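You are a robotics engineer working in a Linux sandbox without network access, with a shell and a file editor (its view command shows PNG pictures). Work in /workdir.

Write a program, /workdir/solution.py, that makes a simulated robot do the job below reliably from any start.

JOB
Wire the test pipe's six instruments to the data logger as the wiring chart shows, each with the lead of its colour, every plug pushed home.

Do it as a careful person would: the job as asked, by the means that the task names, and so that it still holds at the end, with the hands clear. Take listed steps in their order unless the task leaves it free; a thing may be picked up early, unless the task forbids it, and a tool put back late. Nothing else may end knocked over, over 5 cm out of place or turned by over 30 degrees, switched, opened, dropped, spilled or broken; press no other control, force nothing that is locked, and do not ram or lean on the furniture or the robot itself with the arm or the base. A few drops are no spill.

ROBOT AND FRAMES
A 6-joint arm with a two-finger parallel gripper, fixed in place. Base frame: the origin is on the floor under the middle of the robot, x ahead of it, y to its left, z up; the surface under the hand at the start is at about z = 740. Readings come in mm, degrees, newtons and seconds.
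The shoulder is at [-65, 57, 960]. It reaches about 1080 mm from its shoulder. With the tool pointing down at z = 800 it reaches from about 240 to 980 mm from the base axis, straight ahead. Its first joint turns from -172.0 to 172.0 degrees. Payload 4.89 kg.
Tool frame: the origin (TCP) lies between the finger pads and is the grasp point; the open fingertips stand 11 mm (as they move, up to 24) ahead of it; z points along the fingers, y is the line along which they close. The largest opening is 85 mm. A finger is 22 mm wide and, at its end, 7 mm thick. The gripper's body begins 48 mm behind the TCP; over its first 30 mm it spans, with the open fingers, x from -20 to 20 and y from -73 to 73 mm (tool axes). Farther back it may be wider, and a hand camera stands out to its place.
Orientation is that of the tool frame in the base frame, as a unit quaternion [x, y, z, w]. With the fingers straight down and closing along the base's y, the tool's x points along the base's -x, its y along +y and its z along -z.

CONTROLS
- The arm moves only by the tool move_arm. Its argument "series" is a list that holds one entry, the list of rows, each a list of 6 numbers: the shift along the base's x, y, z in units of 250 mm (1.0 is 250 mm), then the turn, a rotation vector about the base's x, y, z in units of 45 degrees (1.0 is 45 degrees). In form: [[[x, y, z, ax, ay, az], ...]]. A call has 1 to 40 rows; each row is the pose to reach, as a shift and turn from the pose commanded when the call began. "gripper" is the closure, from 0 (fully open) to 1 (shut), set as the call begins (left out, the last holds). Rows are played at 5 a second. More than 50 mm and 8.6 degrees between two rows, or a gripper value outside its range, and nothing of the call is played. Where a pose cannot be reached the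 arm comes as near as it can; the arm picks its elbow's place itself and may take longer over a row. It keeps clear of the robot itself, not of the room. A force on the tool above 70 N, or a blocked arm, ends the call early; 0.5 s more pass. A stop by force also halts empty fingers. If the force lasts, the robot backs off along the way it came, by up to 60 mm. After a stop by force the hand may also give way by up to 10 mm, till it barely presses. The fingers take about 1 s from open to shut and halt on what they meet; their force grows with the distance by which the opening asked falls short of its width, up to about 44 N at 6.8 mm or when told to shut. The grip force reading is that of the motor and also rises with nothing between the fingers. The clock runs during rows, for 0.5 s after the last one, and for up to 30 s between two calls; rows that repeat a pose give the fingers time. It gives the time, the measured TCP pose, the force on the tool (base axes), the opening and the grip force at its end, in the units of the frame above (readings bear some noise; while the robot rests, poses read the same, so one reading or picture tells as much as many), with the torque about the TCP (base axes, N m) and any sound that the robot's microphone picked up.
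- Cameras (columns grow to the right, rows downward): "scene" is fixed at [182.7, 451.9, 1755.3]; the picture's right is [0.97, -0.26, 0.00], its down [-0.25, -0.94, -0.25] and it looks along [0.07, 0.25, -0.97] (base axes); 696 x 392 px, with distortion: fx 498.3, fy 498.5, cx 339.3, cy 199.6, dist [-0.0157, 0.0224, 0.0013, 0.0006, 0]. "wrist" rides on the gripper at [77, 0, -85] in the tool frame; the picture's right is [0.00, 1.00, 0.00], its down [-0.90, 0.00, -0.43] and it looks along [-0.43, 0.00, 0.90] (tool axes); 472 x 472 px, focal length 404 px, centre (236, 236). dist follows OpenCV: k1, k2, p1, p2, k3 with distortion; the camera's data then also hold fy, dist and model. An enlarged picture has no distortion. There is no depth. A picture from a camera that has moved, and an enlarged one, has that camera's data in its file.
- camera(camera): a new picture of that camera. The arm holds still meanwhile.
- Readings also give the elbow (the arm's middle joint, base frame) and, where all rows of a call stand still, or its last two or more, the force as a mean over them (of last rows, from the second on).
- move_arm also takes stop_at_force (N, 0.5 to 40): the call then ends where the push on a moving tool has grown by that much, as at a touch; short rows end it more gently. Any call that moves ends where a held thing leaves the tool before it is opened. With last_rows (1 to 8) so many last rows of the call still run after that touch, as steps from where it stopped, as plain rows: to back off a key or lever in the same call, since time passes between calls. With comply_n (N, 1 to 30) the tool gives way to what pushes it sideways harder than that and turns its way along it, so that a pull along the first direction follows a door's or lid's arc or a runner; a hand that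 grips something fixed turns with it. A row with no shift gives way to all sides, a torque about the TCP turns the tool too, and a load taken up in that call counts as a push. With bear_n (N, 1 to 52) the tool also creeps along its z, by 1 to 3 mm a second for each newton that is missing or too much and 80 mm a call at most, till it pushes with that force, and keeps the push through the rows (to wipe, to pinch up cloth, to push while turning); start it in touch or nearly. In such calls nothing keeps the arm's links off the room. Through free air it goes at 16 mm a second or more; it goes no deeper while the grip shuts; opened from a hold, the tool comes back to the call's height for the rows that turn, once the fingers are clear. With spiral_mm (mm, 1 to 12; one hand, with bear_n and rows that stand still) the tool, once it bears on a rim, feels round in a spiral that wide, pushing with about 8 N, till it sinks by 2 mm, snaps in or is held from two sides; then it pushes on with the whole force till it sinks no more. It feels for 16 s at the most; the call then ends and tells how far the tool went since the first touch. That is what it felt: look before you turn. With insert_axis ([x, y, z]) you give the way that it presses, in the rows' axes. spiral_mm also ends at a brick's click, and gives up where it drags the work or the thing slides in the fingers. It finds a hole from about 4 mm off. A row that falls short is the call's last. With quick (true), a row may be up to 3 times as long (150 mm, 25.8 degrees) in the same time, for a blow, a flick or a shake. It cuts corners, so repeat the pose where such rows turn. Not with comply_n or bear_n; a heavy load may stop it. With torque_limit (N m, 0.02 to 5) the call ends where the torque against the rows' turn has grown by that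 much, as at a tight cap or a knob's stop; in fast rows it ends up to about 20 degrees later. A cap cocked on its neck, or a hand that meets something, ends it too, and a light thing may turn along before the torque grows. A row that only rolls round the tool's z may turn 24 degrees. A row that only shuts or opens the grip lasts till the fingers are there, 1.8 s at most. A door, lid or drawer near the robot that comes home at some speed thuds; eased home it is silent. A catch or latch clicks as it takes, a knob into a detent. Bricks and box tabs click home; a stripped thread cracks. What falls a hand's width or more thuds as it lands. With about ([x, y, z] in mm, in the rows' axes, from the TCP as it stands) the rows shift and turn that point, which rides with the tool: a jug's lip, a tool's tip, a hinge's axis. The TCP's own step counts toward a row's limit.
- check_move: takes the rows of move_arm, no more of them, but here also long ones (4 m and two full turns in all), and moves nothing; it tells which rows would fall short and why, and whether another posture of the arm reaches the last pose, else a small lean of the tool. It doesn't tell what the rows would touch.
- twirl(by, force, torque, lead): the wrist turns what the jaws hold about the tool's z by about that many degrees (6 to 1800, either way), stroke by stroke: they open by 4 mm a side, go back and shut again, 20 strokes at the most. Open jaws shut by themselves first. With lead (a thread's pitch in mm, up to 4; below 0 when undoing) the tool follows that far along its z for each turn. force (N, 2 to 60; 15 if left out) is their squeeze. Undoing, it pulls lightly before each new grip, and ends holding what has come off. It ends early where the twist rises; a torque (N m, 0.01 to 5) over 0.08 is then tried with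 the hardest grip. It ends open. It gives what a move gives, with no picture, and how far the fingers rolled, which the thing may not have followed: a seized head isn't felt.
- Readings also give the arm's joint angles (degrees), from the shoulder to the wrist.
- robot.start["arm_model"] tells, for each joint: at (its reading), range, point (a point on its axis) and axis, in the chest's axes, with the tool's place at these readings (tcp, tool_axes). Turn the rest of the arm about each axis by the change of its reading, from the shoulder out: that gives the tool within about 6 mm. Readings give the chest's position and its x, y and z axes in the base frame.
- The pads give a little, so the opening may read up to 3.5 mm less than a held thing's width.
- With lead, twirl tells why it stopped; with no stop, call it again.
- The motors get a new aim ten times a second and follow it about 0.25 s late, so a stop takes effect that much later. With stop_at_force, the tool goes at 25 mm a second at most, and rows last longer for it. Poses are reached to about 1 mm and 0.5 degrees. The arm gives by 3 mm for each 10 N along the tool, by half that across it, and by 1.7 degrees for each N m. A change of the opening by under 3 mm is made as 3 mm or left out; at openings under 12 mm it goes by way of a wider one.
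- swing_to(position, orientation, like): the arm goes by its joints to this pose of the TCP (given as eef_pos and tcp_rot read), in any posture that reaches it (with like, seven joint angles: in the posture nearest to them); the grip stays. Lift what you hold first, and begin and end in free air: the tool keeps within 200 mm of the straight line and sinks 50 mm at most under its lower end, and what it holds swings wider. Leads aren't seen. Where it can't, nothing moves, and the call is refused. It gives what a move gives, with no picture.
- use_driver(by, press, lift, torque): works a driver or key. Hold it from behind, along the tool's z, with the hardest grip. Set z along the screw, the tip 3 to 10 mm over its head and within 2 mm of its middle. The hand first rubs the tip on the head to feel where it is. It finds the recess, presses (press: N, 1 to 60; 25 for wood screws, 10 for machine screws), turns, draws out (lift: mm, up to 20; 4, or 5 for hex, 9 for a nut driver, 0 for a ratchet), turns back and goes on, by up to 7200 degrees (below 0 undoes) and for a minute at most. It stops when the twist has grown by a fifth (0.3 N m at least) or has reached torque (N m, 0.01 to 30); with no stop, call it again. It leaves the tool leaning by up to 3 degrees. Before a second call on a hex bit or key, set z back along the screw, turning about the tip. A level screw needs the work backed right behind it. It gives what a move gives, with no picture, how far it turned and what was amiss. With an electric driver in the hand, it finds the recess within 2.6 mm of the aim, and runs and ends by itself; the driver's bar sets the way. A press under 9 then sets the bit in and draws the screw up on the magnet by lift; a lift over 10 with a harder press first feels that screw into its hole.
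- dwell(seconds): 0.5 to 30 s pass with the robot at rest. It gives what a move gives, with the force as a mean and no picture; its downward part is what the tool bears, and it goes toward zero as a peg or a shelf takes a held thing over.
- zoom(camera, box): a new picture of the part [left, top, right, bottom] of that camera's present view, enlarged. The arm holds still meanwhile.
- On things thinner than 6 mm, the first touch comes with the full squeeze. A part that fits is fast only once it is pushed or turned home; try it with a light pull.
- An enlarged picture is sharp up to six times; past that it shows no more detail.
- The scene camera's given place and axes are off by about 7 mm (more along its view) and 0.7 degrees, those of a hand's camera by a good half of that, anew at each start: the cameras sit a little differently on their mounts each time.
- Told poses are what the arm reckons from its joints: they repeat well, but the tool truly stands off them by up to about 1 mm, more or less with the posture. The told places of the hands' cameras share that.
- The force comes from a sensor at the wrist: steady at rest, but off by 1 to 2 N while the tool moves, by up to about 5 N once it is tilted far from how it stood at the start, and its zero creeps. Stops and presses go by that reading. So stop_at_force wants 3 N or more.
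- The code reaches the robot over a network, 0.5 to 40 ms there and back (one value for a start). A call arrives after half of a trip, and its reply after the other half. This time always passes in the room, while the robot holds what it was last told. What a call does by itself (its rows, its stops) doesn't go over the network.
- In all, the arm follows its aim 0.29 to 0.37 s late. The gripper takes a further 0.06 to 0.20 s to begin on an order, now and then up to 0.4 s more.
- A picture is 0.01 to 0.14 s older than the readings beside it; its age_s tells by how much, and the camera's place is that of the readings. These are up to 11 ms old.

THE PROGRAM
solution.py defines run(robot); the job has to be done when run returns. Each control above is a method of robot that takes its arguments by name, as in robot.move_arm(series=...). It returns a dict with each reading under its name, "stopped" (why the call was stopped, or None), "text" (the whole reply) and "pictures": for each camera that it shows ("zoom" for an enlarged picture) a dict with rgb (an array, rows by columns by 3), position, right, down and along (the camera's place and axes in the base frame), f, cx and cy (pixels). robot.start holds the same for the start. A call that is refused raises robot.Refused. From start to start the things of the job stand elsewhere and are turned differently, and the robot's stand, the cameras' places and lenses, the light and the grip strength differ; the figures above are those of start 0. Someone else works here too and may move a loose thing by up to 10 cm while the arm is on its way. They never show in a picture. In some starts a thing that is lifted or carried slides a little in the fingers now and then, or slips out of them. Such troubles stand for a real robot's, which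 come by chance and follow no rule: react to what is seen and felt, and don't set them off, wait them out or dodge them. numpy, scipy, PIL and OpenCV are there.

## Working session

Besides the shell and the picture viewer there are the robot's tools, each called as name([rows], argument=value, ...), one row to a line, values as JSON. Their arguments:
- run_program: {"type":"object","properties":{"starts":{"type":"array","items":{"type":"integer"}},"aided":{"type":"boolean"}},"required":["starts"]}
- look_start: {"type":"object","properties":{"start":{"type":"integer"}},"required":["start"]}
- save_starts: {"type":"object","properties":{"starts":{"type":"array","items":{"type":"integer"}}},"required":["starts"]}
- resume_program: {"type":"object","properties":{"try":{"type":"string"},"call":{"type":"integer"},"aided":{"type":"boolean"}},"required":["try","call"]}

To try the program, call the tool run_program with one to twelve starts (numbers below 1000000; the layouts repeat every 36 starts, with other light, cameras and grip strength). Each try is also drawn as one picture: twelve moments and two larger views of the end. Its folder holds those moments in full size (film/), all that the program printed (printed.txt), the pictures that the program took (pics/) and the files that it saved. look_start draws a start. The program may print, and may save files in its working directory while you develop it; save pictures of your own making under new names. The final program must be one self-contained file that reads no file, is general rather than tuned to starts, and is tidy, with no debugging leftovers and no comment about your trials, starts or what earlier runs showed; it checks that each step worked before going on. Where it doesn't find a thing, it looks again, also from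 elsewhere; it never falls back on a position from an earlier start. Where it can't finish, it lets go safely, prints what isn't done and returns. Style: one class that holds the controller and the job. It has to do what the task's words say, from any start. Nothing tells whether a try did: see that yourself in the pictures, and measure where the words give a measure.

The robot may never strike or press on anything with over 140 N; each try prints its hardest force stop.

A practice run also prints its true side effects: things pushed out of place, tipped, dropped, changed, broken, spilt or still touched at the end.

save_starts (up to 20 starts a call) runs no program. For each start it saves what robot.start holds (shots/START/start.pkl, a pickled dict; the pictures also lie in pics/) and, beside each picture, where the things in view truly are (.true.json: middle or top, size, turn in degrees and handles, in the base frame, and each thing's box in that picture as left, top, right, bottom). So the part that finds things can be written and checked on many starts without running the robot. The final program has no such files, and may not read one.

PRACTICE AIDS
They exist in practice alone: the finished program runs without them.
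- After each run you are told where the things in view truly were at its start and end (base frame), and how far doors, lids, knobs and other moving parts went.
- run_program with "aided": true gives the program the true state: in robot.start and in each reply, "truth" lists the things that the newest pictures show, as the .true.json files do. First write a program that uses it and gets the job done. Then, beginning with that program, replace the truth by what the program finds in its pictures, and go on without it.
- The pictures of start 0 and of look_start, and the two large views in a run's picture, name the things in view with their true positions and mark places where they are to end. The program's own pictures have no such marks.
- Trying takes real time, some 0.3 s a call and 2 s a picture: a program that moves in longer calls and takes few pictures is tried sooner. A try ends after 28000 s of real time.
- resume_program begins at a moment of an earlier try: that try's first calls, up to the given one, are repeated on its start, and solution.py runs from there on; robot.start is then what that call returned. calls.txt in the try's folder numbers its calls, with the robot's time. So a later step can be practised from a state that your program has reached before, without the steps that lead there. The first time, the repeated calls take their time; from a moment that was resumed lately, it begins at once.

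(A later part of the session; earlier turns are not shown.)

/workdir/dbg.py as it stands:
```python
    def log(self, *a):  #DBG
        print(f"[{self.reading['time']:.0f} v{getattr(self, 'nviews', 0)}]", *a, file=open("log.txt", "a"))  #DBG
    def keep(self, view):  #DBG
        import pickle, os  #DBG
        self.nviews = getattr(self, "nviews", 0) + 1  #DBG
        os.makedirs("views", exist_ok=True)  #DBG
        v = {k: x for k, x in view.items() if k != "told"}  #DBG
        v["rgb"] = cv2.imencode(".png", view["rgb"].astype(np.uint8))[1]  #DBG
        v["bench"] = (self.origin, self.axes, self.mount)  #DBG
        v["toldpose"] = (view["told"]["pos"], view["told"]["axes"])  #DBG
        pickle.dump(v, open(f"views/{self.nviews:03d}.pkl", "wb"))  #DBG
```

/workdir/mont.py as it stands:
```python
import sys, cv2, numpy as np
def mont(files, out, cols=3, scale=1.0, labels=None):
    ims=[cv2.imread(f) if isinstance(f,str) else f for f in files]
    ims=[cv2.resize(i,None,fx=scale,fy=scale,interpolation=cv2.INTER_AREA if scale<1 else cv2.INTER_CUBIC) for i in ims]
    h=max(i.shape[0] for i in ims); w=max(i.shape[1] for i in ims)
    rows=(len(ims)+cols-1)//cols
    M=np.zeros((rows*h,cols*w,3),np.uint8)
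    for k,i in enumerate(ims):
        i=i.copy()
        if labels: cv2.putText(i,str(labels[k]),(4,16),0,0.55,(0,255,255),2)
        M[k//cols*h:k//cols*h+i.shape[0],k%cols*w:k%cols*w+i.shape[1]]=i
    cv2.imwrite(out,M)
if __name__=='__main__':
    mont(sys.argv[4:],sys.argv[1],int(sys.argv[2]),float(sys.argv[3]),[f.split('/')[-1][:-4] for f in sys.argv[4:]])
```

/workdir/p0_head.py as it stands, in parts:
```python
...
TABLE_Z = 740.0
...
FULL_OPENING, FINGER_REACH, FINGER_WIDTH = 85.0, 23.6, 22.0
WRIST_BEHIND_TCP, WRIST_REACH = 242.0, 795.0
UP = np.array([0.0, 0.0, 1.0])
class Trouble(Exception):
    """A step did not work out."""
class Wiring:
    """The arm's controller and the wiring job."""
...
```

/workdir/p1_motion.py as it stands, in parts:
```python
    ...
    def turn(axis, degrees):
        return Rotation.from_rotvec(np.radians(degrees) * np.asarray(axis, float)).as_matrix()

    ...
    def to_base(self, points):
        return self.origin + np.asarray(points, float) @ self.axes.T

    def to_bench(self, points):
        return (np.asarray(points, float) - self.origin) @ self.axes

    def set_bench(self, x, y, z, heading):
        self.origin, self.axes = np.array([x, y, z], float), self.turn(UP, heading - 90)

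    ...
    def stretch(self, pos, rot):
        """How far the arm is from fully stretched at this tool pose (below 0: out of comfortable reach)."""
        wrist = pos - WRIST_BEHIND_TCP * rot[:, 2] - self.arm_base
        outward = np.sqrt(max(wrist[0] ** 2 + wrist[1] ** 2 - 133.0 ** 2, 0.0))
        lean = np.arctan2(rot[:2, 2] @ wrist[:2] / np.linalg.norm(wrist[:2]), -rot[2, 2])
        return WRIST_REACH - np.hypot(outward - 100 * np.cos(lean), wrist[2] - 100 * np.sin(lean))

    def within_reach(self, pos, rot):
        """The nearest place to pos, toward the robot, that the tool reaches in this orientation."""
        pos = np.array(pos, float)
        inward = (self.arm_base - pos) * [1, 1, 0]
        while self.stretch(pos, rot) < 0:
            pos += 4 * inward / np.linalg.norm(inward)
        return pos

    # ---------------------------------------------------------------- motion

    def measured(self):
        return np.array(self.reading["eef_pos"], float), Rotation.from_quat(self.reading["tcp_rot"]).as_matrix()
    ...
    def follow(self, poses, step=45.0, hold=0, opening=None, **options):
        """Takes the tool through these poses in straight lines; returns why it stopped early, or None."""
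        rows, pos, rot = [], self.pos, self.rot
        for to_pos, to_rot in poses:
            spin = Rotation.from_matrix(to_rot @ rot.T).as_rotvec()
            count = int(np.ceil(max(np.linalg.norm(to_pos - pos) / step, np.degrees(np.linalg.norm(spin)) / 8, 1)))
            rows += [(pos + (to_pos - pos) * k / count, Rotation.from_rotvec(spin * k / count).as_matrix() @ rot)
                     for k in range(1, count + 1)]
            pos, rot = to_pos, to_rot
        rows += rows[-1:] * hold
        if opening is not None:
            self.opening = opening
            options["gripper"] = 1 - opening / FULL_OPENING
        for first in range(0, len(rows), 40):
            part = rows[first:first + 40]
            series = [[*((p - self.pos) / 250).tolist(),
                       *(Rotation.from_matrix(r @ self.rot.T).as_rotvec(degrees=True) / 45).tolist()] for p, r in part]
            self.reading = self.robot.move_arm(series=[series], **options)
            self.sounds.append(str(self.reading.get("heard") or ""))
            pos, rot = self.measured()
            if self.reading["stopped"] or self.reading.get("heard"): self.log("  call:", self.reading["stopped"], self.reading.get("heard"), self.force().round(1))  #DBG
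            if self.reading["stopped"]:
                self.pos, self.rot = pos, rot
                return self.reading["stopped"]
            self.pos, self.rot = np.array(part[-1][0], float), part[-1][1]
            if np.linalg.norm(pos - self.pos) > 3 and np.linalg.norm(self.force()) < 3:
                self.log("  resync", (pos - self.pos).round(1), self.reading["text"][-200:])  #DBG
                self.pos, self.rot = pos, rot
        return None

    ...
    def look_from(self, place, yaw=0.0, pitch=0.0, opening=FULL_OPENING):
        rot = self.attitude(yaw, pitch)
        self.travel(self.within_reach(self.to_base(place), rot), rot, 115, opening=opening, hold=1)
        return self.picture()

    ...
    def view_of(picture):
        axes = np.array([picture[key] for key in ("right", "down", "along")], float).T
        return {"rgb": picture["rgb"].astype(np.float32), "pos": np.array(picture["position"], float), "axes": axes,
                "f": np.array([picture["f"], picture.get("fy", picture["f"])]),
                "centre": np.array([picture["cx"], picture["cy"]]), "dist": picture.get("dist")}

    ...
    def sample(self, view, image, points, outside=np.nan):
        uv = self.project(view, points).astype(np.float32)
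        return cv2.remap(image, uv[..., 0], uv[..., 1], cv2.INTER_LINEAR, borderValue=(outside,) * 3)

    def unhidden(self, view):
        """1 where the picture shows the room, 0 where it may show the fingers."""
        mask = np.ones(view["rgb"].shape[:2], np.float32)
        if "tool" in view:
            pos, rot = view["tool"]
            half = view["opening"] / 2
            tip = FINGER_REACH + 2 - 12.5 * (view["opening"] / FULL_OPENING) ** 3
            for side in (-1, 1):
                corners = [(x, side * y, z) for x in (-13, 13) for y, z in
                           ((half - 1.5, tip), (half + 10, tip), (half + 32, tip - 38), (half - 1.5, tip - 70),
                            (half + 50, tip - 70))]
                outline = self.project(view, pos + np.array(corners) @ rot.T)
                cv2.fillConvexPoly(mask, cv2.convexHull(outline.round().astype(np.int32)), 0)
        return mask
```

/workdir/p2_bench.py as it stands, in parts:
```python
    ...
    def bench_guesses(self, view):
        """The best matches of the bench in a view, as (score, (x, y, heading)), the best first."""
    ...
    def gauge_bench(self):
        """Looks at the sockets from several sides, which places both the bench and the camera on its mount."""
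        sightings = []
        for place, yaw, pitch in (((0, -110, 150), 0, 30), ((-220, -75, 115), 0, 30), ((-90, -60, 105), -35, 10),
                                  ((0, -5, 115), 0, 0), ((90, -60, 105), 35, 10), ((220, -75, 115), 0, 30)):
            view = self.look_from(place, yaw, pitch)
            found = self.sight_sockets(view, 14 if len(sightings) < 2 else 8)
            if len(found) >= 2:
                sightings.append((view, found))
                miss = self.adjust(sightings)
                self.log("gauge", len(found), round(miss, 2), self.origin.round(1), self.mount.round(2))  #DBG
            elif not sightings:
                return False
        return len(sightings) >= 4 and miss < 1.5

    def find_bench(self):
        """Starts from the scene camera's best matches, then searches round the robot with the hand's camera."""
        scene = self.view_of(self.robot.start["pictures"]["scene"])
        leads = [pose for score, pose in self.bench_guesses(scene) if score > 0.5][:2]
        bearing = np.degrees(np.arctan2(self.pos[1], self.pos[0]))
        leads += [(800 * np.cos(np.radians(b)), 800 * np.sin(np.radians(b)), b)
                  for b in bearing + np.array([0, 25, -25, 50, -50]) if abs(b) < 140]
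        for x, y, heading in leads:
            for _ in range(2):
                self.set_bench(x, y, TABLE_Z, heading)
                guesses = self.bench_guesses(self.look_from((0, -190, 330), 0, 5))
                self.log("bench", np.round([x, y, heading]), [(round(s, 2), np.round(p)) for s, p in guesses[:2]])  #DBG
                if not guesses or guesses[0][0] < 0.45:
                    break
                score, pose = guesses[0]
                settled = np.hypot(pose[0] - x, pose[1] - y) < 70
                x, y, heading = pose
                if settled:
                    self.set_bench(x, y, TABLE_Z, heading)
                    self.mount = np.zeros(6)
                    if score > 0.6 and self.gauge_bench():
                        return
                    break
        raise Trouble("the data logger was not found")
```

```bash
cd /workdir && cat >> util.py <<'E'
import pickle, glob
def view(run,n):
    v=pickle.load(open(f'{run}/views/{n:03d}.pkl','rb'))
    v['rgb']=cv2.imdecode(v['rgb'],1).astype(np.float32)
    v['told']={**v,'pos':v['toldpose'][0],'axes':v['toldpose'][1]}
    return v
def bgr(v): return np.ascontiguousarray(v['rgb'][:,:,::-1]).clip(0,255).astype(np.uint8)
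def wiring(v=None):
    import solution as S
    class R: pass
    r=R(); r.start=pickle.load(open('/workdir/shots/0/start.pkl','rb')); w=S.Wiring(r); w.log=lambda *a:print(*a)
    if v is not None: w.origin,w.axes,w.mount=v['bench']
    return w
E
python3 -c "
from util import *
from mont import mont
ims=[cv2.resize(cv2.imread(sorted(glob.glob('runs/008_start22/film/*'))[-1]),(472,266))]
w=wiring()
for r,ns in (('runs/008_start22',[1,2]),('runs/008_start3',range(1,12))):
    for n in ns:
        v=view(r,n); im=bgr(v); im[w.unhidden(v)==0]//=2; im[w.unhidden(v)==0,2]+=60; ims.append(im)
mont(ims,'tmp/a.png',5,0.8)
print(glob.glob('runs/008_start22/film/*'))
"
```

```text
['runs/008_start22/film/05_6s.png', 'runs/008_start22/film/01_0s.png', 'runs/008_start22/film/03_6s.png', 'runs/008_start22/film/11_9s.png', 'runs/008_start22/film/09_9s.png', 'runs/008_start22/film/10_9s.png', 'runs/008_start22/film/04_6s.png', 'runs/008_start22/film/02_0s.png', 'runs/008_start22/film/00_0s.png', 'runs/008_start22/film/07_6s.png', 'runs/008_start22/film/08_6s.png', 'runs/008_start22/film/06_6s.png']
```

View /workdir/tmp/a.png

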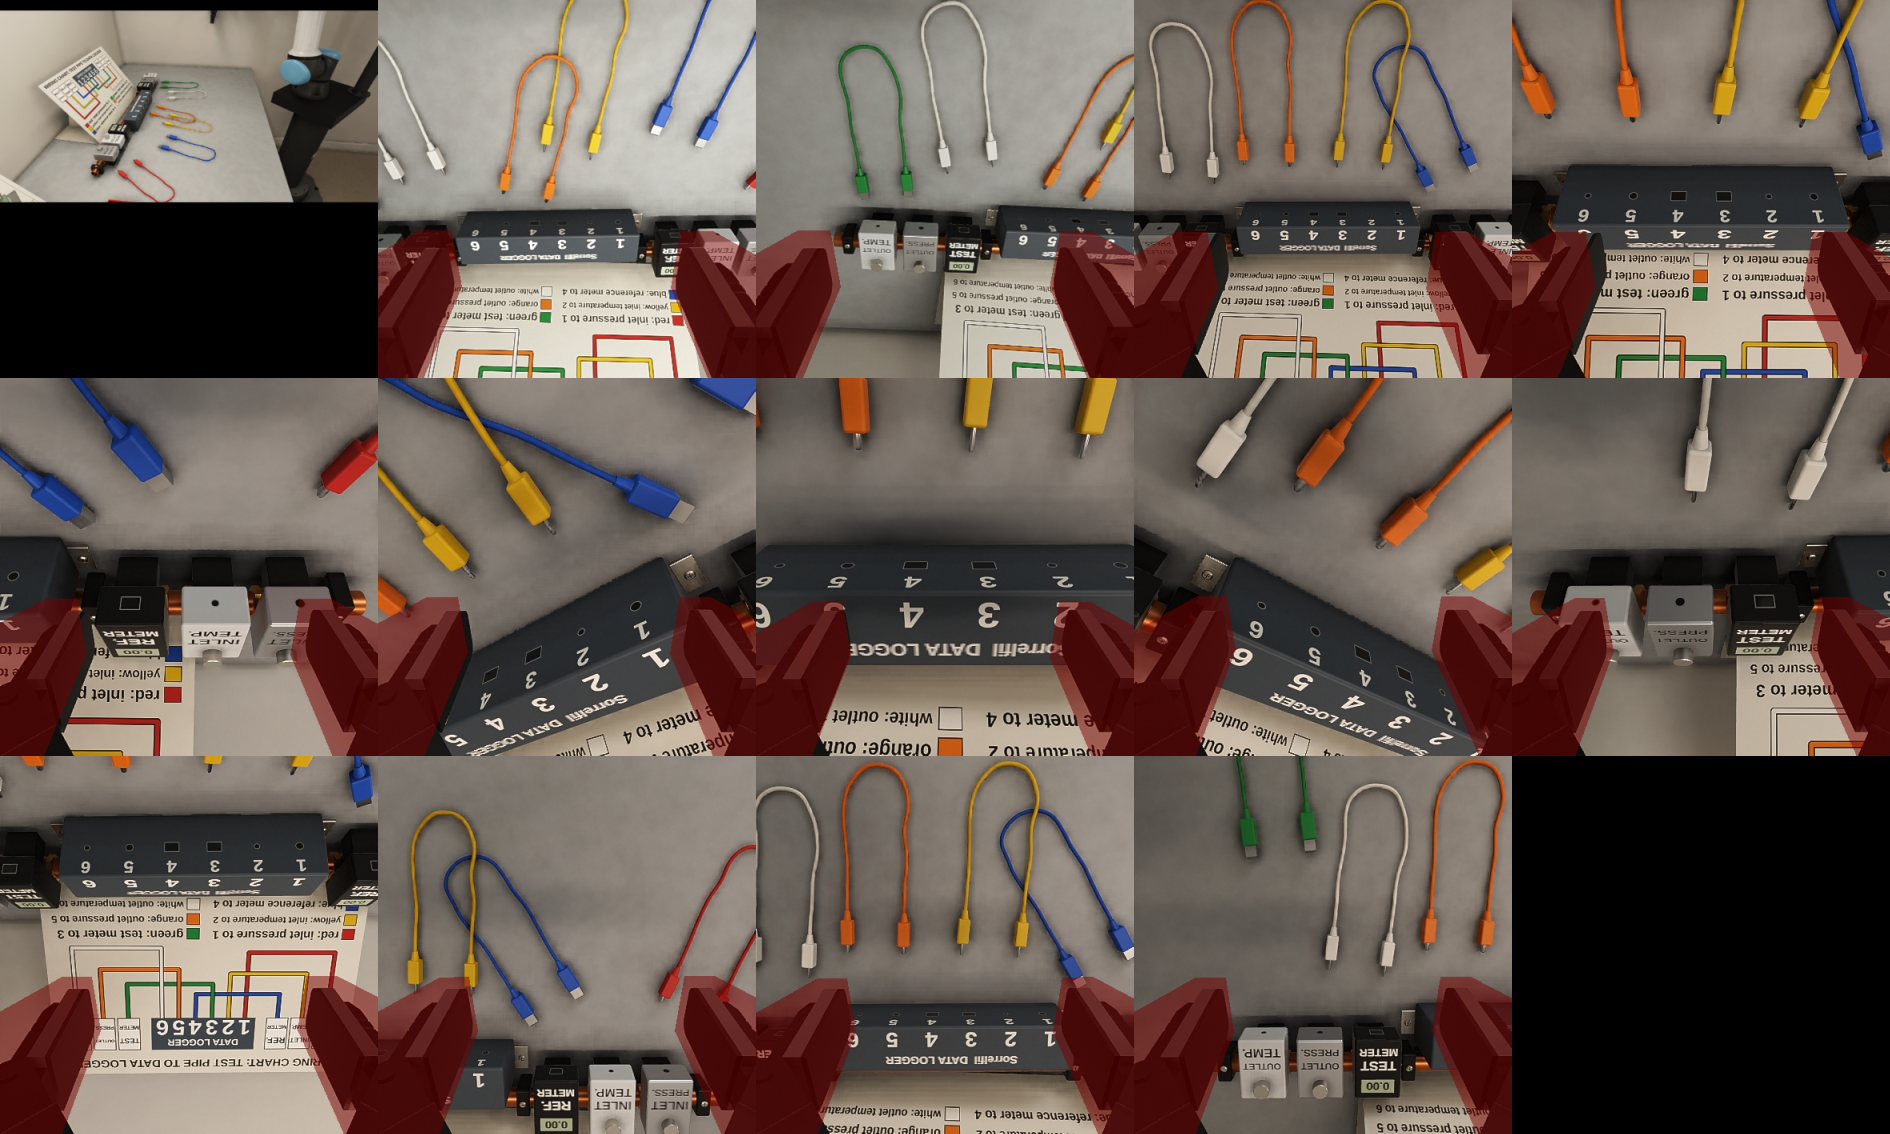

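View /workdir/runs/008_start22/film.png

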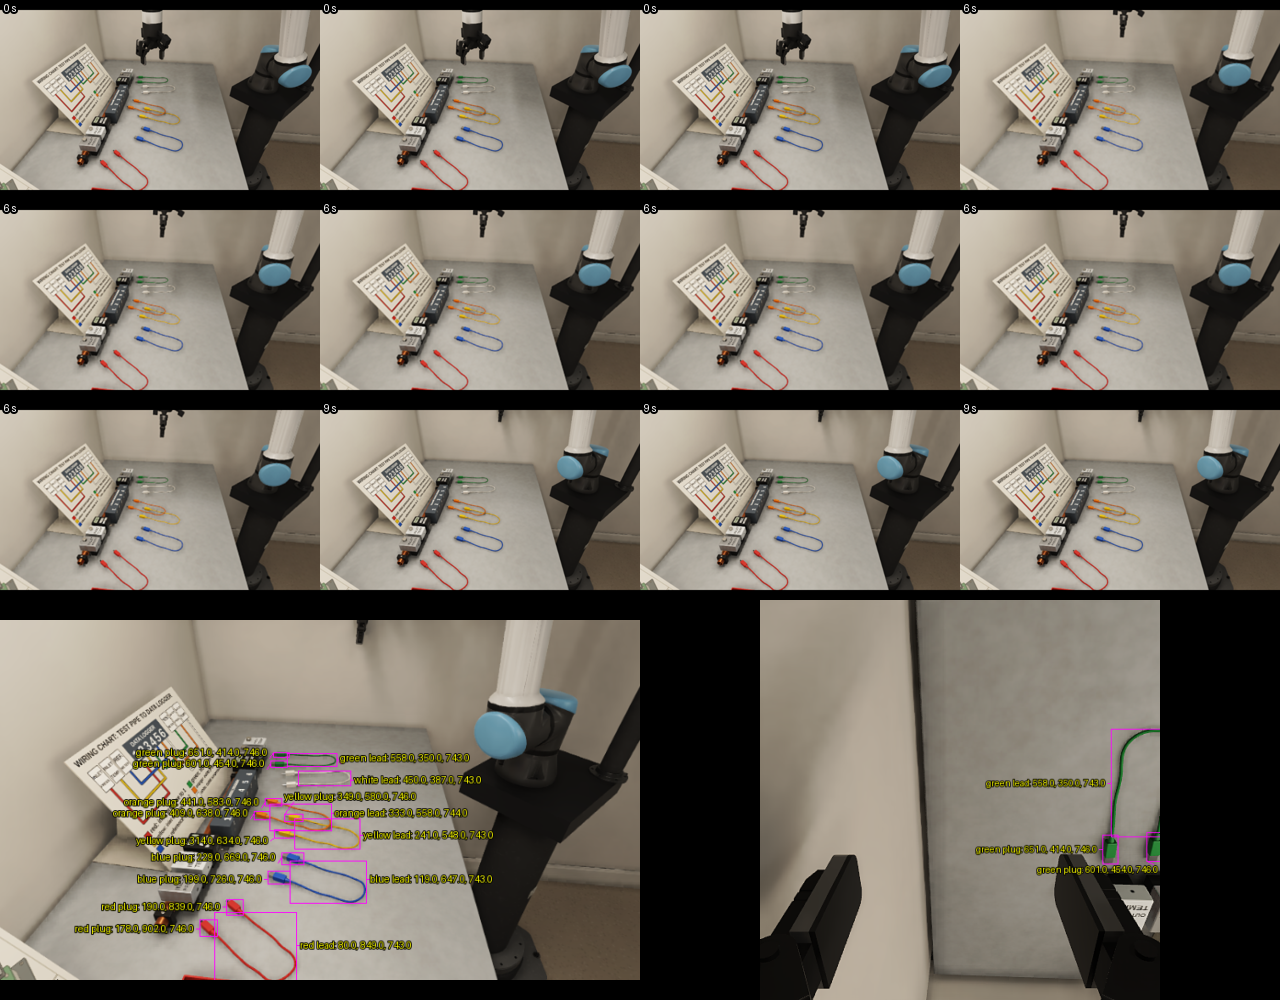

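```bash
cd /workdir && python3 - <<'E'
s=open('p2_bench.py').read()
i=s.index('    def find_bench(self):')
s=s[:i]+'''    def find_bench(self):
        """Turns the hand's camera to where the scene camera suggests, then all round; goes near only when sure."""
        scene = self.view_of(self.robot.start["pictures"]["scene"])
        bearing = np.degrees(np.arctan2(self.pos[1], self.pos[0]))
        post = np.r_[self.pos[:2] * min(1.0, 430 / np.hypot(*self.pos[:2])), TABLE_Z + 440]
        aims = [np.array(pose[:2]) for score, pose in self.bench_guesses(scene) if score > 0.6][:2]
        aims += [self.turn(UP, bearing + swing)[:2, 0] * 800 for swing in (0, 25, -25, 50, -50)]
        for aim in aims:
            toward = aim - post[:2]
            self.set_bench(*aim, TABLE_Z, np.degrees(np.arctan2(toward[1], toward[0])))
            pitch = np.clip(np.degrees(np.arctan2(np.linalg.norm(toward) + 100, 450)) - 18, 0, 40)
            guesses = self.bench_guesses(self.look_from(self.to_bench(post), 0, pitch))
            self.log("bench", np.round(aim), [(round(float(s), 2), np.round(p)) for s, p in guesses[:2]])  #DBG
            if not guesses or guesses[0][0] < 0.72:
                continue
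            x, y, heading = guesses[0][1]
            self.set_bench(x, y, TABLE_Z, heading)
            guesses = self.bench_guesses(self.look_from((0, -350, 400), 0, 31))
            self.log("bench2", [(round(float(s), 2), np.round(p)) for s, p in guesses[:2]])  #DBG
            if guesses and guesses[0][0] > 0.78 and np.hypot(guesses[0][1][0] - x, guesses[0][1][1] - y) < 80:
                x, y, heading = guesses[0][1]
                self.set_bench(x, y, TABLE_Z, heading)
                if self.gauge_bench():
                    return
                self.mount = np.zeros(6)
        raise Trouble("the data logger was not found")

'''
s=s.replace('''((0, -110, 150), 0, 30), ((-220, -75, 115), 0, 30), ((-90, -60, 105), -35, 10),
                                  ((0, -5, 115), 0, 0), ((90, -60, 105), 35, 10), ((220, -75, 115), 0, 30)):''','''((0, -110, 150), 0, 38), ((-235, -70, 115), 0, 40), ((-70, -35, 115), -35, 12),
                                  ((0, -5, 120), 0, 0), ((70, -35, 115), 35, 12), ((235, -70, 115), 0, 40)):''')
open('p2_bench.py','w').write(s)
s=open('p1_motion.py').read()
s=s.replace('''((half - 1.5, tip), (half + 10, tip), (half + 32, tip - 38), (half - 1.5, tip - 70),
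                            (half + 50, tip - 70))]''','''((half - 1.5, tip), (half + 10, tip), (half + 32, tip - 38), (half - 1.5, tip - 45),
                            (max(half - 14, 0), tip - 70), (half + 50, tip - 70))]''')
open('p1_motion.py','w').write(s)
E
cat > run_collect.py <<'E'


def run(robot):
    w = Wiring(robot)
    w.find_bench()
    w.look_from((0, -230, 290), 0, 52)
    for x in (-230, 0, 230):
        w.look_from((x, -60, 290), 0, -8)
E
cat p0_head.py p1_motion.py p2_bench.py dbg.py run_collect.py > solution.py
```

```text
(no output)
```

run_program(starts=[22,34,9,18,27])

```text
start 22: the program ran to its end; ended at 26 s after 24 calls; force stops 0; side effects: none; picture: runs/009_start22/film.png
truly, at the start (base frame, mm): red lead middle [80.0, 849.0, 743.0]; red plug middle [178.0, 902.0, 746.0], turned -79.0 degrees; red plug middle [190.0, 839.0, 746.0], turned -79.0 degrees; yellow lead middle [241.0, 548.0, 743.0]; yellow plug middle [314.0, 634.0, 746.0], turned -57.0 degrees; yellow plug middle [349.0, 580.0, 746.0], turned -57.0 degrees; blue lead middle [119.0, 647.0, 743.0]; blue plug middle [199.0, 726.0, 746.0], turned -63.0 degrees; blue plug middle [229.0, 669.0, 746.0], turned -63.0 degrees; green lead middle [558.0, 350.0, 743.0]; green plug middle [601.0, 454.0, 746.0], turned -39.0 degrees; green plug middle [651.0, 414.0, 746.0], turned -39.0 degrees; orange lead middle [333.0, 558.0, 744.0]; orange plug middle [409.0, 638.0, 746.0], turned -60.0 degrees; orange plug middle [441.0, 583.0, 746.0], turned -60.0 degrees; white lead middle [450.0, 387.0, 743.0]
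truly, at the end (base frame, mm): red lead middle [80.0, 849.0, 743.0]; red plug middle [178.0, 902.0, 746.0], turned -79.0 degrees; red plug middle [190.0, 839.0, 746.0], turned -79.0 degrees; yellow lead middle [241.0, 548.0, 743.0]; yellow plug middle [314.0, 634.0, 746.0], turned -57.0 degrees; yellow plug middle [349.0, 580.0, 746.0], turned -57.0 degrees; blue lead middle [119.0, 647.0, 743.0]; blue plug middle [199.0, 726.0, 746.0], turned -63.0 degrees; blue plug middle [229.0, 669.0, 746.0], turned -63.0 degrees; green lead middle [558.0, 350.0, 743.0]; green plug middle [601.0, 454.0, 746.0], turned -39.0 degrees; green plug middle [651.0, 414.0, 746.0], turned -39.0 degrees; orange lead middle [333.0, 558.0, 744.0]; orange plug middle [409.0, 638.0, 746.0], turned -60.0 degrees; orange plug middle [441.0, 583.0, 746.0], turned -60.0 degrees; white lead middle [450.0, 387.0, 743.0]

start 34: the program ran to its end; ended at 26 s after 24 calls; force stops 0; side effects: none; picture: runs/009_start34/film.png
truly, at the start (base frame, mm): red lead middle [567.0, 382.0, 743.0]; red plug middle [641.0, 467.0, 746.0], turned -58.0 degrees; red plug middle [672.0, 410.0, 746.0], turned -56.0 degrees; yellow lead middle [560.0, 107.0, 743.0]; yellow plug middle [637.0, 185.0, 746.0], turned -56.0 degrees; yellow plug middle [673.0, 132.0, 746.0], turned -56.0 degrees; blue lead middle [498.0, 300.0, 743.0]; blue plug middle [617.0, 287.0, 746.0], turned -110.0 degrees; blue plug middle [581.0, 243.0, 746.0], turned -101.0 degrees; green lead middle [575.0, -257.0, 743.0]; green plug middle [680.0, -216.0, 746.0], turned -85.0 degrees; green plug middle [686.0, -280.0, 746.0], turned -85.0 degrees; orange lead middle [523.0, 19.0, 743.0]; orange plug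 middle [618.0, 83.0, 746.0], turned -71.0 degrees; orange plug middle [630.0, 25.0, 746.0], turned -69.0 degrees; white lead middle [550.0, 12.0, 747.0]
truly, at the end (base frame, mm): red lead middle [567.0, 382.0, 743.0]; red plug middle [641.0, 467.0, 746.0], turned -58.0 degrees; red plug middle [672.0, 410.0, 746.0], turned -56.0 degrees; yellow lead middle [560.0, 107.0, 743.0]; yellow plug middle [637.0, 185.0, 746.0], turned -56.0 degrees; yellow plug middle [673.0, 132.0, 746.0], turned -56.0 degrees; blue lead middle [498.0, 300.0, 743.0]; blue plug middle [617.0, 287.0, 746.0], turned -110.0 degrees; blue plug middle [581.0, 243.0, 746.0], turned -101.0 degrees; green lead middle [575.0, -257.0, 743.0]; green plug middle [680.0, -216.0, 746.0], turned -85.0 degrees; green plug middle [686.0, -280.0, 746.0], turned -85.0 degrees; orange lead middle [523.0, 19.0, 743.0]; orange plug middle [618.0, 83.0, 746.0], turned -71.0 degrees; orange plug middle [630.0, 25.0, 746.0], turned -69.0 degrees; white lead middle [550.0, 12.0, 747.0]

start 9: the program crashed; ended at 28 s after 28 calls; force stops 0; side effects: none; picture: runs/009_start9/film.png
truly, at the start (base frame, mm): red lead middle [117.0, 887.0, 743.0]; red plug middle [201.0, 960.0, 746.0], turned -66.0 degrees; red plug middle [227.0, 902.0, 746.0], turned -66.0 degrees; yellow lead middle [295.0, 596.0, 743.0]; yellow plug middle [346.0, 679.0, 746.0], turned -40.0 degrees; yellow plug middle [395.0, 638.0, 746.0], turned -40.0 degrees; blue lead middle [177.0, 592.0, 743.0]; blue plug middle [263.0, 665.0, 746.0], turned -67.0 degrees; blue plug middle [288.0, 606.0, 747.0], turned -66.0 degrees; green lead middle [650.0, 320.0, 743.0]; green plug middle [662.0, 432.0, 746.0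], turned -22.0 degrees; green plug middle [721.0, 408.0, 746.0], turned -22.0 degrees; orange lead middle [435.0, 512.0, 743.0]; orange plug middle [459.0, 620.0, 746.0], turned -29.0 degrees; orange plug middle [515.0, 589.0, 746.0], turned -29.0 degrees; white lead middle [476.0, 368.0, 743.0]
truly, at the end (base frame, mm): red lead middle [117.0, 887.0, 743.0]; red plug middle [201.0, 960.0, 746.0], turned -66.0 degrees; red plug middle [227.0, 902.0, 746.0], turned -66.0 degrees; yellow lead middle [295.0, 596.0, 743.0]; yellow plug middle [346.0, 679.0, 746.0], turned -40.0 degrees; yellow plug middle [395.0, 638.0, 746.0], turned -40.0 degrees; blue lead middle [177.0, 592.0, 743.0]; blue plug middle [263.0, 665.0, 746.0], turned -67.0 degrees; blue plug middle [288.0, 606.0, 747.0], turned -66.0 degrees; green lead middle [650.0, 320.0, 743.0]; green plug middle [662.0, 432.0, 746.0], turned -22.0 degrees; green plug middle [721.0, 408.0, 746.0], turned -22.0 degrees; orange lead middle [435.0, 512.0, 743.0]; orange plug middle [459.0, 620.0, 746.0], turned -29.0 degrees; orange plug middle [515.0, 589.0, 746.0], turned -29.0 degrees; white lead middle [476.0, 368.0, 743.0]
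Traceback (most recent call last):
  File "solution.py", line 391, in run
    w.find_bench()
    ~~~~~~~~~~~~^^
  File "solution.py", line 374, in find_bench
    raise Trouble("the data logger was not found")
<run_path>.Trouble: the data logger was not found

start 18: the program ran to its end; ended at 28 s after 24 calls; force stops 0; side effects: none; picture: runs/009_start18/film.png
truly, at the start (base frame, mm): red lead middle [223.0, 776.0, 743.0]; red plug middle [319.0, 831.0, 746.0], turned -77.0 degrees; red plug middle [334.0, 769.0, 746.0], turned -77.0 degrees; yellow lead middle [317.0, 631.0, 743.0]; yellow plug middle [379.0, 726.0, 746.0], turned -49.0 degrees; yellow plug middle [420.0, 678.0, 746.0], turned -50.0 degrees; blue lead middle [219.0, 582.0, 744.0]; blue plug middle [267.0, 685.0, 746.0], turned -43.0 degrees; blue plug middle [315.0, 642.0, 747.0], turned -42.0 degrees; green lead middle [533.0, 345.0, 743.0]; green plug middle [621.0, 416.0, 746.0], turned -68.0 degrees; green plug middle [645.0, 357.0, 746.0], turned -68.0 degrees; orange lead middle [397.0, 483.0, 743.0]; orange plug middle [406.0, 594.0, 746.0], turned -21.0 degrees; orange plug middle [466.0, 571.0, 746.0], turned -21.0 degrees; white lead middle [469.0, 421.0, 743.0]
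truly, at the end (base frame, mm): red lead middle [223.0, 776.0, 743.0]; red plug middle [319.0, 831.0, 746.0], turned -77.0 degrees; red plug middle [334.0, 769.0, 746.0], turned -77.0 degrees; yellow lead middle [317.0, 631.0, 743.0]; yellow plug middle [379.0, 726.0, 746.0], turned -49.0 degrees; yellow plug middle [420.0, 678.0, 746.0], turned -50.0 degrees; blue lead middle [219.0, 582.0, 744.0]; blue plug middle [267.0, 685.0, 746.0], turned -43.0 degrees; blue plug middle [315.0, 642.0, 747.0], turned -42.0 degrees; green lead middle [533.0, 345.0, 743.0]; green plug middle [621.0, 416.0, 746.0], turned -68.0 degrees; green plug middle [645.0, 357.0, 746.0], turned -68.0 degrees; orange lead middle [397.0, 483.0, 743.0]; orange plug middle [406.0, 594.0, 746.0], turned -21.0 degrees; orange plug middle [466.0, 571.0, 746.0], turned -21.0 degrees; white lead middle [469.0, 421.0, 743.0]

start 27: the program crashed; ended at 34 s after 28 calls; force stops 0; side effects: none; picture: runs/009_start27/film.png
truly, at the start (base frame, mm): red lead middle [425.0, 526.0, 743.0]; red plug middle [536.0, 518.0, 746.0], turned -111.0 degrees; red plug middle [513.0, 459.0, 746.0], turned -111.0 degrees; yellow lead middle [492.0, 224.0, 744.0]; yellow plug middle [604.0, 224.0, 746.0], turned -106.0 degrees; yellow plug middle [587.0, 162.0, 746.0], turned -107.0 degrees; blue lead middle [466.0, 293.0, 744.0]; blue plug middle [570.0, 342.0, 746.0], turned -78.0 degrees; blue plug middle [573.0, 282.0, 746.0], turned -79.0 degrees; green lead middle [570.0, -103.0, 744.0]; green plug middle [684.0, -98.0, 747.0], turned -105.0 degrees; green plug middle [667.0, -160.0, 746.0], turned -105.0 degrees; orange lead middle [581.0, 234.0, 744.0]; orange plug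 middle [687.0, 263.0, 746.0], turned -92.0 degrees; orange plug middle [687.0, 200.0, 746.0], turned -92.0 degrees; white lead middle [566.0, -58.0, 744.0]
truly, at the end (base frame, mm): red lead middle [425.0, 526.0, 743.0]; red plug middle [536.0, 518.0, 746.0], turned -111.0 degrees; red plug middle [513.0, 459.0, 746.0], turned -111.0 degrees; yellow lead middle [492.0, 224.0, 744.0]; yellow plug middle [604.0, 224.0, 746.0], turned -106.0 degrees; yellow plug middle [587.0, 162.0, 746.0], turned -107.0 degrees; blue lead middle [466.0, 293.0, 744.0]; blue plug middle [570.0, 342.0, 746.0], turned -78.0 degrees; blue plug middle [573.0, 282.0, 746.0], turned -79.0 degrees; green lead middle [570.0, -103.0, 744.0]; green plug middle [684.0, -98.0, 747.0], turned -105.0 degrees; green plug middle [667.0, -160.0, 746.0], turned -105.0 degrees; orange lead middle [581.0, 234.0, 744.0]; orange plug middle [687.0, 263.0, 746.0], turned -92.0 degrees; orange plug middle [687.0, 200.0, 746.0], turned -92.0 degrees; white lead middle [566.0, -58.0, 744.0]
Traceback (most recent call last):
  File "solution.py", line 391, in run
    w.find_bench()
    ~~~~~~~~~~~~^^
  File "solution.py", line 374, in find_bench
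    raise Trouble("the data logger was not found")
<run_path>.Trouble: the data logger was not found
```

```bash
cd /workdir; for R in $(ls -d runs/009*); do echo $R; grep -v gauge $R/log.txt; grep gauge $R/log.txt | awk '{printf "%s ", $4}'; tail -1 $R/log.txt; done; python3 -c "
from util import *
from mont import mont
ims=[bgr(view('runs/009_start34',n)) for n in range(1,13)]+[bgr(view('runs/009_start%d'%s,n)) for s in (27,18) for n in (9,11,12)]
mont(ims,'tmp/a.png',6,0.66)
"
```

```text
runs/009_start18
[3 v0]   resync [ -1.4  35.6 -23.7] t's body; short by 5.0 mm and 2.0 degrees)
joints allow a turn about the tool's z of: [100.0, -240.0]
chest position: [0.0, -0.1, 960.2]
chest axes: [[1.0, 0.0, 0.0], [0.0, 1.0, 0.0], [0.0, 0.0, 1.0]]
[3 v1] bench [448. 717.] [(0.96, array([459., 692.,  44.])), (0.71, array([514., 659.,  41.]))]
[4 v1]   resync [-215.6   15.9   16. ] 's body; short by 39.0 mm and 4.0 degrees)
joints allow a turn about the tool's z of: [100.0, -240.0]
chest position: [0.0, -0.0, 960.2]
chest axes: [[1.0, 0.0, 0.0], [0.0, 1.0, 0.0], [0.0, 0.0, 1.0]]
[4 v2] bench2 [(0.96, array([459., 692.,  44.])), (0.71, array([514., 659.,  41.]))]
3 3 4 4 4 3 [18 v8] gauge 3 0.16 [474.3 699.5 741. ] [ 0.99  2.89  2.55  0.29 -0.21 -0.1 ]
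runs/009_start22
[3 v0]   resync [ 29.5  54.5 -44. ]  short by 11.0 mm and 3.0 degrees)
joints allow a turn about the tool's z of: [160.0, -180.0]
chest position: [-0.0, -0.2, 960.1]
chest axes: [[1.0, 0.0, 0.0], [0.0, 1.0, 0.0001], [0.0, -0.0001, 1.0]]
[3 v1] bench [417. 682.] [(0.91, array([439., 657.,  45.])), (0.78, array([472., 624.,  43.]))]
[4 v1]   resync [44.5 21.5 -4.2] 's body; short by 25.0 mm and 6.0 degrees)
joints allow a turn about the tool's z of: [160.0, -180.0]
chest position: [0.1, -0.1, 960.1]
chest axes: [[1.0, 0.0, 0.0], [0.0, 1.0, 0.0], [0.0, 0.0, 1.0]]
[4 v2] bench2 [(0.91, array([439., 657.,  45.])), (0.78, array([472., 624.,  43.]))]
5 3 4 4 4 3 [17 v8] gauge 3 0.12 [437.7 665.  740.1] [ 0.95 -1.84 -1.   -0.07 -0.01  0.08]
runs/009_start27
[3 v1] bench [743. 212.] [(0.96, array([708., 221.,  -0.])), (0.76, array([724., 135.,  -1.]))]
[4 v1]   resync [-128.1  134.    35.9] 's body; short by 21.0 mm and 2.0 degrees)
joints allow a turn about the tool's z of: [90.0, -250.0]
chest position: [-0.1, -0.1, 959.9]
chest axes: [[1.0, 0.0, 0.0], [0.0, 1.0, 0.0], [0.0, 0.0, 1.0]]
[4 v2] bench2 [(0.96, array([708., 221.,  -0.])), (0.75, array([724., 135.,  -1.]))]
[6 v2]   resync [-368.2  135.6  286.3] 's body; short by 44.0 mm and 1.0 degrees)
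joints allow a turn about the tool's z of: [90.0, -250.0]
chest position: [-0.1, -0.1, 959.9]
chest axes: [[1.0, 0.0, 0.0], [0.0, 1.0, 0.0], [0.0, 0.0, 1.0]]
[22 v9] bench [134. 427.] [(0.47, array([-12., 541.,  77.])), (0.42, array([-15., 440.,  71.]))]
[24 v10] bench [401. 693.] [(0.48, array([-12., 517.,  82.])), (0.45, array([ -8., 575.,  74.]))]
[27 v11] bench [ 70. 797.] [(0.58, array([-412.,  311.,  174.])), (0.56, array([-372.,  314.,  172.]))]
[29 v12] bench [656. 458.] [(0.55, array([-514.,  432.,   97.])), (0.55, array([-436.,  439.,   93.]))]
[32 v13] bench [-273.  752.] [(0.55, array([-500.,   94.,  116.])), (0.55, array([-463.,  107.,  118.]))]
[34 v14] bench [788. 138.] [(0.62, array([-371.,  340.,  134.])), (0.59, array([-340.,  324.,  142.]))]
2 [34 v14] bench [788. 138.] [(0.62, array([-371.,  340.,  134.])), (0.59, array([-340.,  324.,  142.]))]
runs/009_start34
[3 v1] bench [730. 100.] [(0.91, array([733., 107.,   0.])), (0.74, array([730.,  55.,  -3.]))]
[4 v2] bench2 [(0.96, array([733., 110.,   0.])), (0.76, array([730.,  61.,  -4.]))]
6 3 4 4 4 3 [17 v8] gauge 3 0.22 [729.6 109.7 740.2] [-4.86  2.27 -5.81  0.58 -0.11 -0.03]
runs/009_start9
[4 v1] bench [477. 693.] [(0.81, array([461., 687.,  45.])), (0.72, array([476., 684.,  47.]))]
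[6 v1]   resync [ 64.1 -89.3  19. ] ; short by 32.0 mm and 4.0 degrees)
joints allow a turn about the tool's z of: [200.0, -140.0]
chest position: [0.0, -0.1, 960.0]
chest axes: [[1.0, 0.0001, 0.0], [-0.0001, 1.0, 0.0], [0.0, 0.0, 1.0]]
[6 v2] bench2 [(0.89, array([458., 689.,  46.])), (0.6, array([608., 484.,  10.]))]
[7 v2]   resync [-101.2 -259.9  266.7] 's body; short by 41.0 mm and 1.0 degrees)
joints allow a turn about the tool's z of: [200.0, -140.0]
chest position: [0.0, -0.1, 960.0]
chest axes: [[1.0, 0.0, 0.0], [0.0, 1.0, 0.0], [0.0, 0.0, 1.0]]
[9 v4] bench [696. 350.] [(0.59, array([846., 551.,  18.])), (0.51, array([826., 397., -24.]))]
[11 v5] bench [654. 460.] [(0.72, array([480., 707.,  43.])), (0.68, array([842., 551.,  19.]))]
[12 v5]   resync [  88.1 -153.6   28.1] t's body; short by 7.0 mm and 0.0 degrees)
joints allow a turn about the tool's z of: [180.0, -160.0]
chest position: [0.0, -0.1, 960.0]
chest axes: [[1.0, 0.0, 0.0], [0.0, 1.0, 0.0], [0.0, 0.0, 1.0]]
[12 v6] bench2 [(0.76, array([480., 704.,  44.])), (0.61, array([510., 644.,  46.]))]
[15 v7] bench [399. 694.] [(0.75, array([458., 711.,  45.])), (0.69, array([482., 684.,  44.]))]
[17 v7]   resync [  65.4 -100.5   18.5] ; short by 35.0 mm and 5.0 degrees)
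joints allow a turn about the tool's z of: [200.0, -140.0]
chest position: [0.0, -0.1, 960.0]
chest axes: [[1.0, 0.0001, 0.0], [-0.0001, 1.0, 0.0], [0.0, 0.0, 1.0]]
[17 v8] bench2 [(0.84, array([446., 695.,  44.])), (0.65, array([392., 750.,  57.]))]
[18 v8]   resync [ -88.  -255.5  266.5] 's body; short by 40.0 mm and 2.0 degrees)
joints allow a turn about the tool's z of: [200.0, -140.0]
chest position: [0.0, -0.1, 960.0]
chest axes: [[1.0, 0.0, 0.0], [0.0, 1.0, 0.0], [0.0, 0.0, 1.0]]
[19 v9]   resync [-73.1 116.  -23.5] 's body; short by 13.0 mm and 7.0 degrees)
joints allow a turn about the tool's z of: [200.0, -140.0]
chest position: [0.0, -0.1, 960.0]
chest axes: [[1.0, 0.0, 0.0], [0.0, 1.0, 0.0], [0.0, 0.0, 1.0]]
[19 v10] bench [788. 141.] [(0.84, array([446., 698.,  44.])), (0.65, array([392., 750.,  57.]))]
[20 v10]   resync [ 85.  -92.1  16.5] 's body; short by 42.0 mm and 6.0 degrees)
joints allow a turn about the tool's z of: [200.0, -140.0]
chest position: [0.0, -0.1, 960.0]
chest axes: [[1.0, 0.0, 0.0], [0.0, 1.0, 0.0], [0.0, 0.0, 1.0]]
[20 v11] bench2 [(0.84, array([446., 698.,  44.])), (0.65, array([395., 750.,  57.]))]
[21 v11]   resync [ -88.  -258.4  266.5] 's body; short by 42.0 mm and 2.0 degrees)
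joints allow a turn about the tool's z of: [200.0, -140.0]
chest position: [0.0, -0.1, 960.0]
chest axes: [[1.0, 0.0, 0.0], [0.0, 1.0, 0.0], [0.0, 0.0, 1.0]]
[24 v13] bench [ 68. 797.] [(0.67, array([ -85., 1053.,   45.])), (0.63, array([ -18., 1012.,   49.]))]
[28 v14] bench [ 773. -205.] [(0.47, array([833., 596.,  39.])), (0.47, array([609., 273.,  -8.]))]
[28 v14] bench [ 773. -205.] [(0.47, array([833., 596.,  39.])), (0.47, array([609., 273.,  -8.]))]
```

View /workdir/tmp/a.png

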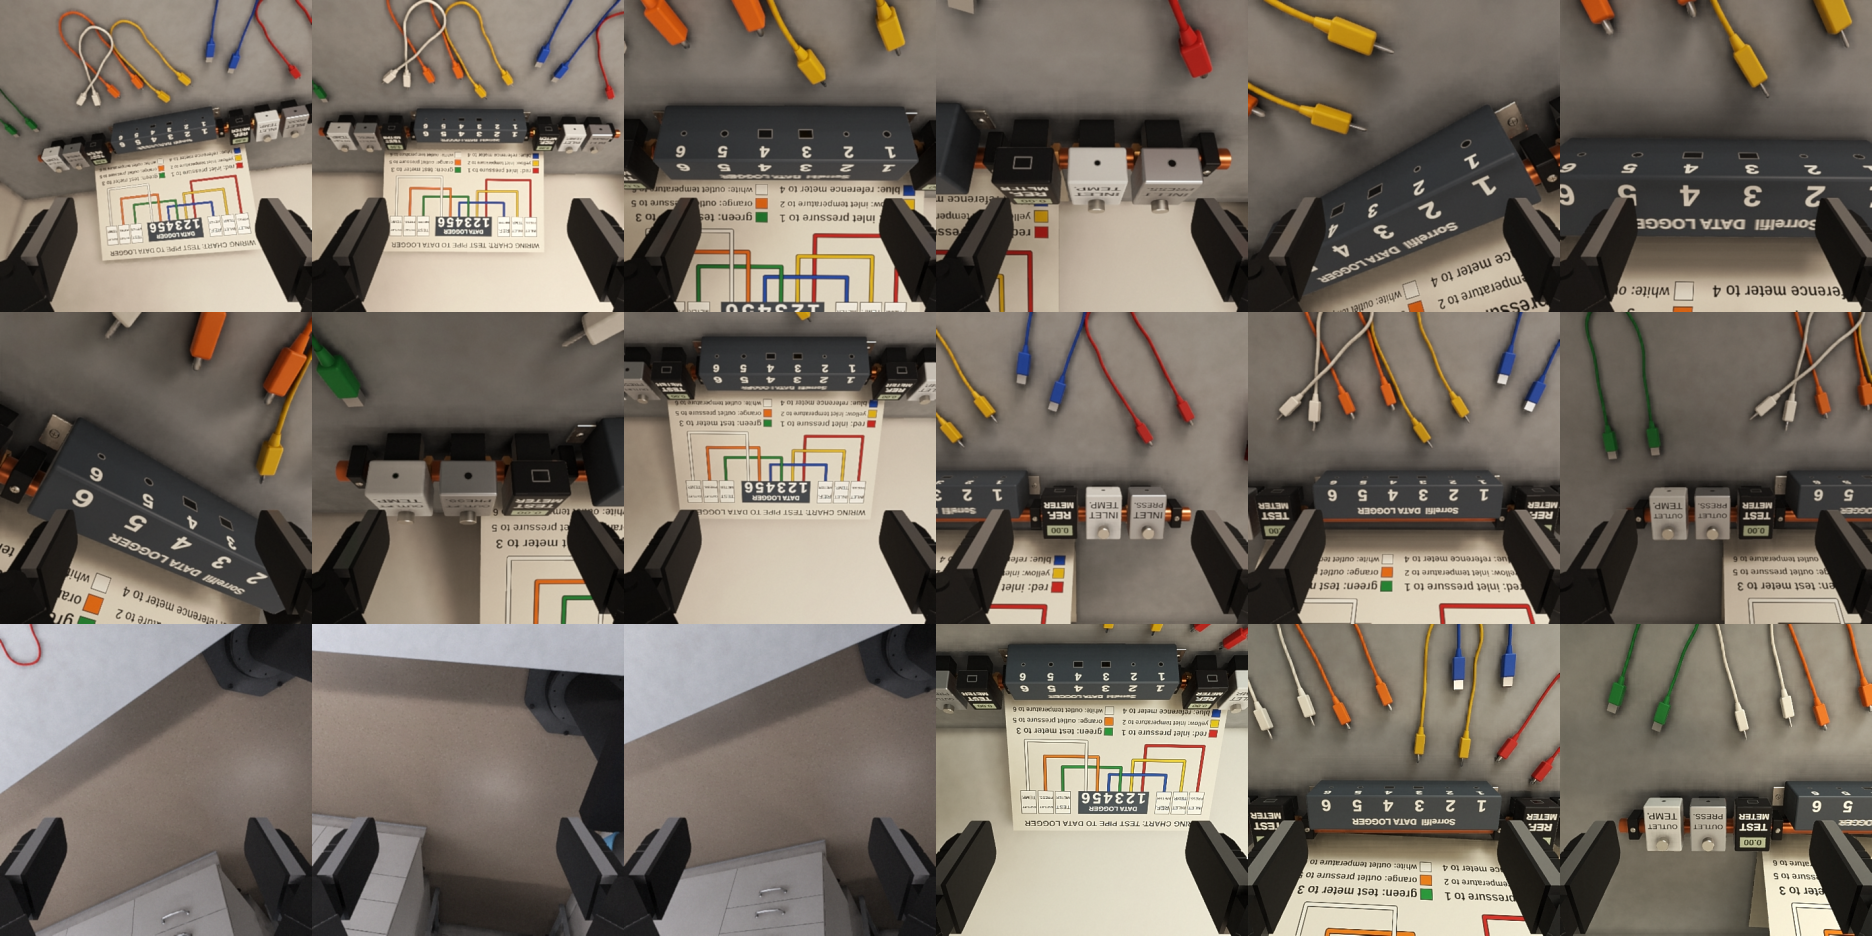

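```bash
cd /workdir && python3 - <<'E'
s=open('p1_motion.py').read()
i=s.index('    def within_reach'); j=s.index('    # ---------------------------------------------------------------- motion')
s=s[:i]+'''    def within_reach(self, pos, rot):
        """The nearest place to pos at which the arm is neither stretched nor folded onto itself."""
        pos = np.array(pos, float)
        outward = (pos - WRIST_BEHIND_TCP * rot[:, 2] - self.arm_base) * [1, 1, 0]
        distance = np.linalg.norm(outward)
        pos += outward / distance * max(WRIST_CLEARANCE - distance, 0)
        while self.stretch(pos, rot) < 0:
            pos -= 4 * outward / distance
        return pos

'''+s[j:]
s=s.replace('''                self.pos, self.rot = pos, rot
        return None''','''                self.pos, self.rot = pos, rot
                return "it fell short"
        return None''')
s=s.replace('self.reading["text"][-200:])','[l for l in self.reading["text"].split("\\n") if "short" in l])')
open('p1_motion.py','w').write(s)
s=open('p0_head.py').read()
s=s.replace("WRIST_BEHIND_TCP, WRIST_REACH = 242.0, 795.0","WRIST_BEHIND_TCP, WRIST_REACH, WRIST_CLEARANCE = 242.0, 795.0, 310.0")
open('p0_head.py','w').write(s)
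s=open('p2_bench.py').read()
s=s.replace("self.look_from((0, -350, 400), 0, 31)","self.look_from((0, -270, 470), 0, 20)").replace("min(1.0, 430 / np.hypot(*self.pos[:2])), TABLE_Z + 440]","min(1.0, 500 / np.hypot(*self.pos[:2])), TABLE_Z + 470]").replace("np.linalg.norm(toward) + 100, 450)) - 18","np.linalg.norm(toward) + 100, 480)) - 18")
open('p2_bench.py','w').write(s)
E
cat p0_head.py p1_motion.py p2_bench.py dbg.py run_collect.py > solution.py
cat > t_col.py <<'E'
from util import *
from mont import mont
ims=[]
for run,n in (('009_start34',11),('009_start18',12),('009_start22',12),('008_start27',11),('008_start3',11),('008_start27',10)):
    v=view('runs/'+run,n); w=wiring(v)
    X,Y=np.meshgrid(np.arange(-170,170,.7)+w.to_bench(v['pos'])[0],np.arange(20,-240,-.7))
    P=w.to_base(np.stack([X,Y,0*X+6.5],-1))
    o=w.sample(v,v['rgb'],P); ok=np.isfinite(o[...,0])&(w.sample(v,w.unhidden(v),P,0)>.5)&(Y<-5)
    g=np.median(o[ok],0); o=np.nan_to_num(o/g)
    hsv=cv2.cvtColor(o.astype(np.float32),cv2.COLOR_RGB2HSV)
    L=o.mean(2); wt=(ok&(hsv[...,1]<.2)).astype(np.float32)
    for _ in range(2):
        bg=cv2.GaussianBlur(L*wt,(0,0),20)/np.maximum(cv2.GaussianBlur(wt,(0,0),20),1e-3)
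        wt=(ok&(hsv[...,1]<.2)&(np.abs(L/bg-1)<.12)).astype(np.float32)
    ratio=L/bg*(hsv[...,1]<.25)*ok
    print(run,g.round(),[ (c,np.percentile(hsv[k][:,0]+(360 if c=='red' else 0)*(hsv[k][:,0]<90),[5,50,95]).round(),np.percentile(hsv[k][:,1],[10,50,90]).round(2)) for c,(a,b) in dict(red=(-20,11),orange=(11,36),yellow=(36,70),green=(90,170),blue=(200,250)).items() for k in [cv2.erode((ok&(hsv[...,1]>.4)&(((hsv[...,0]-a)%360)<b-a)).astype(np.uint8),np.ones((3,3)))>0] if k.sum()>50])
    ims+=[(o[:,:,::-1]*140).clip(0,255).astype(np.uint8),cv2.applyColorMap(((ratio-.7)/.8*255).clip(0,255).astype(np.uint8),cv2.COLORMAP_TURBO)]
mont(ims,'tmp/a.png',4)
E
python3 t_col.py
```

```text
009_start34 [118. 107.  97.] [('orange', array([18., 22., 24.]), array([0.69, 0.81, 0.86])), ('yellow', array([41., 46., 48.]), array([0.64, 0.8 , 0.86])), ('blue', array([224., 225., 226.]), array([0.67, 0.75, 0.77]))]
009_start18 [127. 120. 104.] [('orange', array([20., 24., 26.]), array([0.71, 0.79, 0.9 ])), ('green', array([130., 131., 133.]), array([0.63, 0.67, 0.7 ]))]
009_start22 [147. 145. 136.] [('orange', array([18., 25., 30.]), array([0.67, 0.74, 0.92])), ('green', array([130., 131., 132.]), array([0.59, 0.63, 0.69]))]
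008_start27 [158. 159. 165.] [('green', array([131., 133., 134.]), array([0.6 , 0.65, 0.69]))]
008_start3 [107. 100.  92.] [('orange', array([19., 23., 25.]), array([0.69, 0.79, 0.9 ])), ('green', array([131., 132., 133.]), array([0.64, 0.68, 0.71]))]
008_start27 [147. 146. 152.] [('orange', array([20., 24., 29.]), array([0.66, 0.74, 0.79])), ('yellow', array([44., 48., 50.]), array([0.66, 0.74, 0.82])), ('blue', array([220., 222., 225.]), array([0.57, 0.63, 0.77]))]
```

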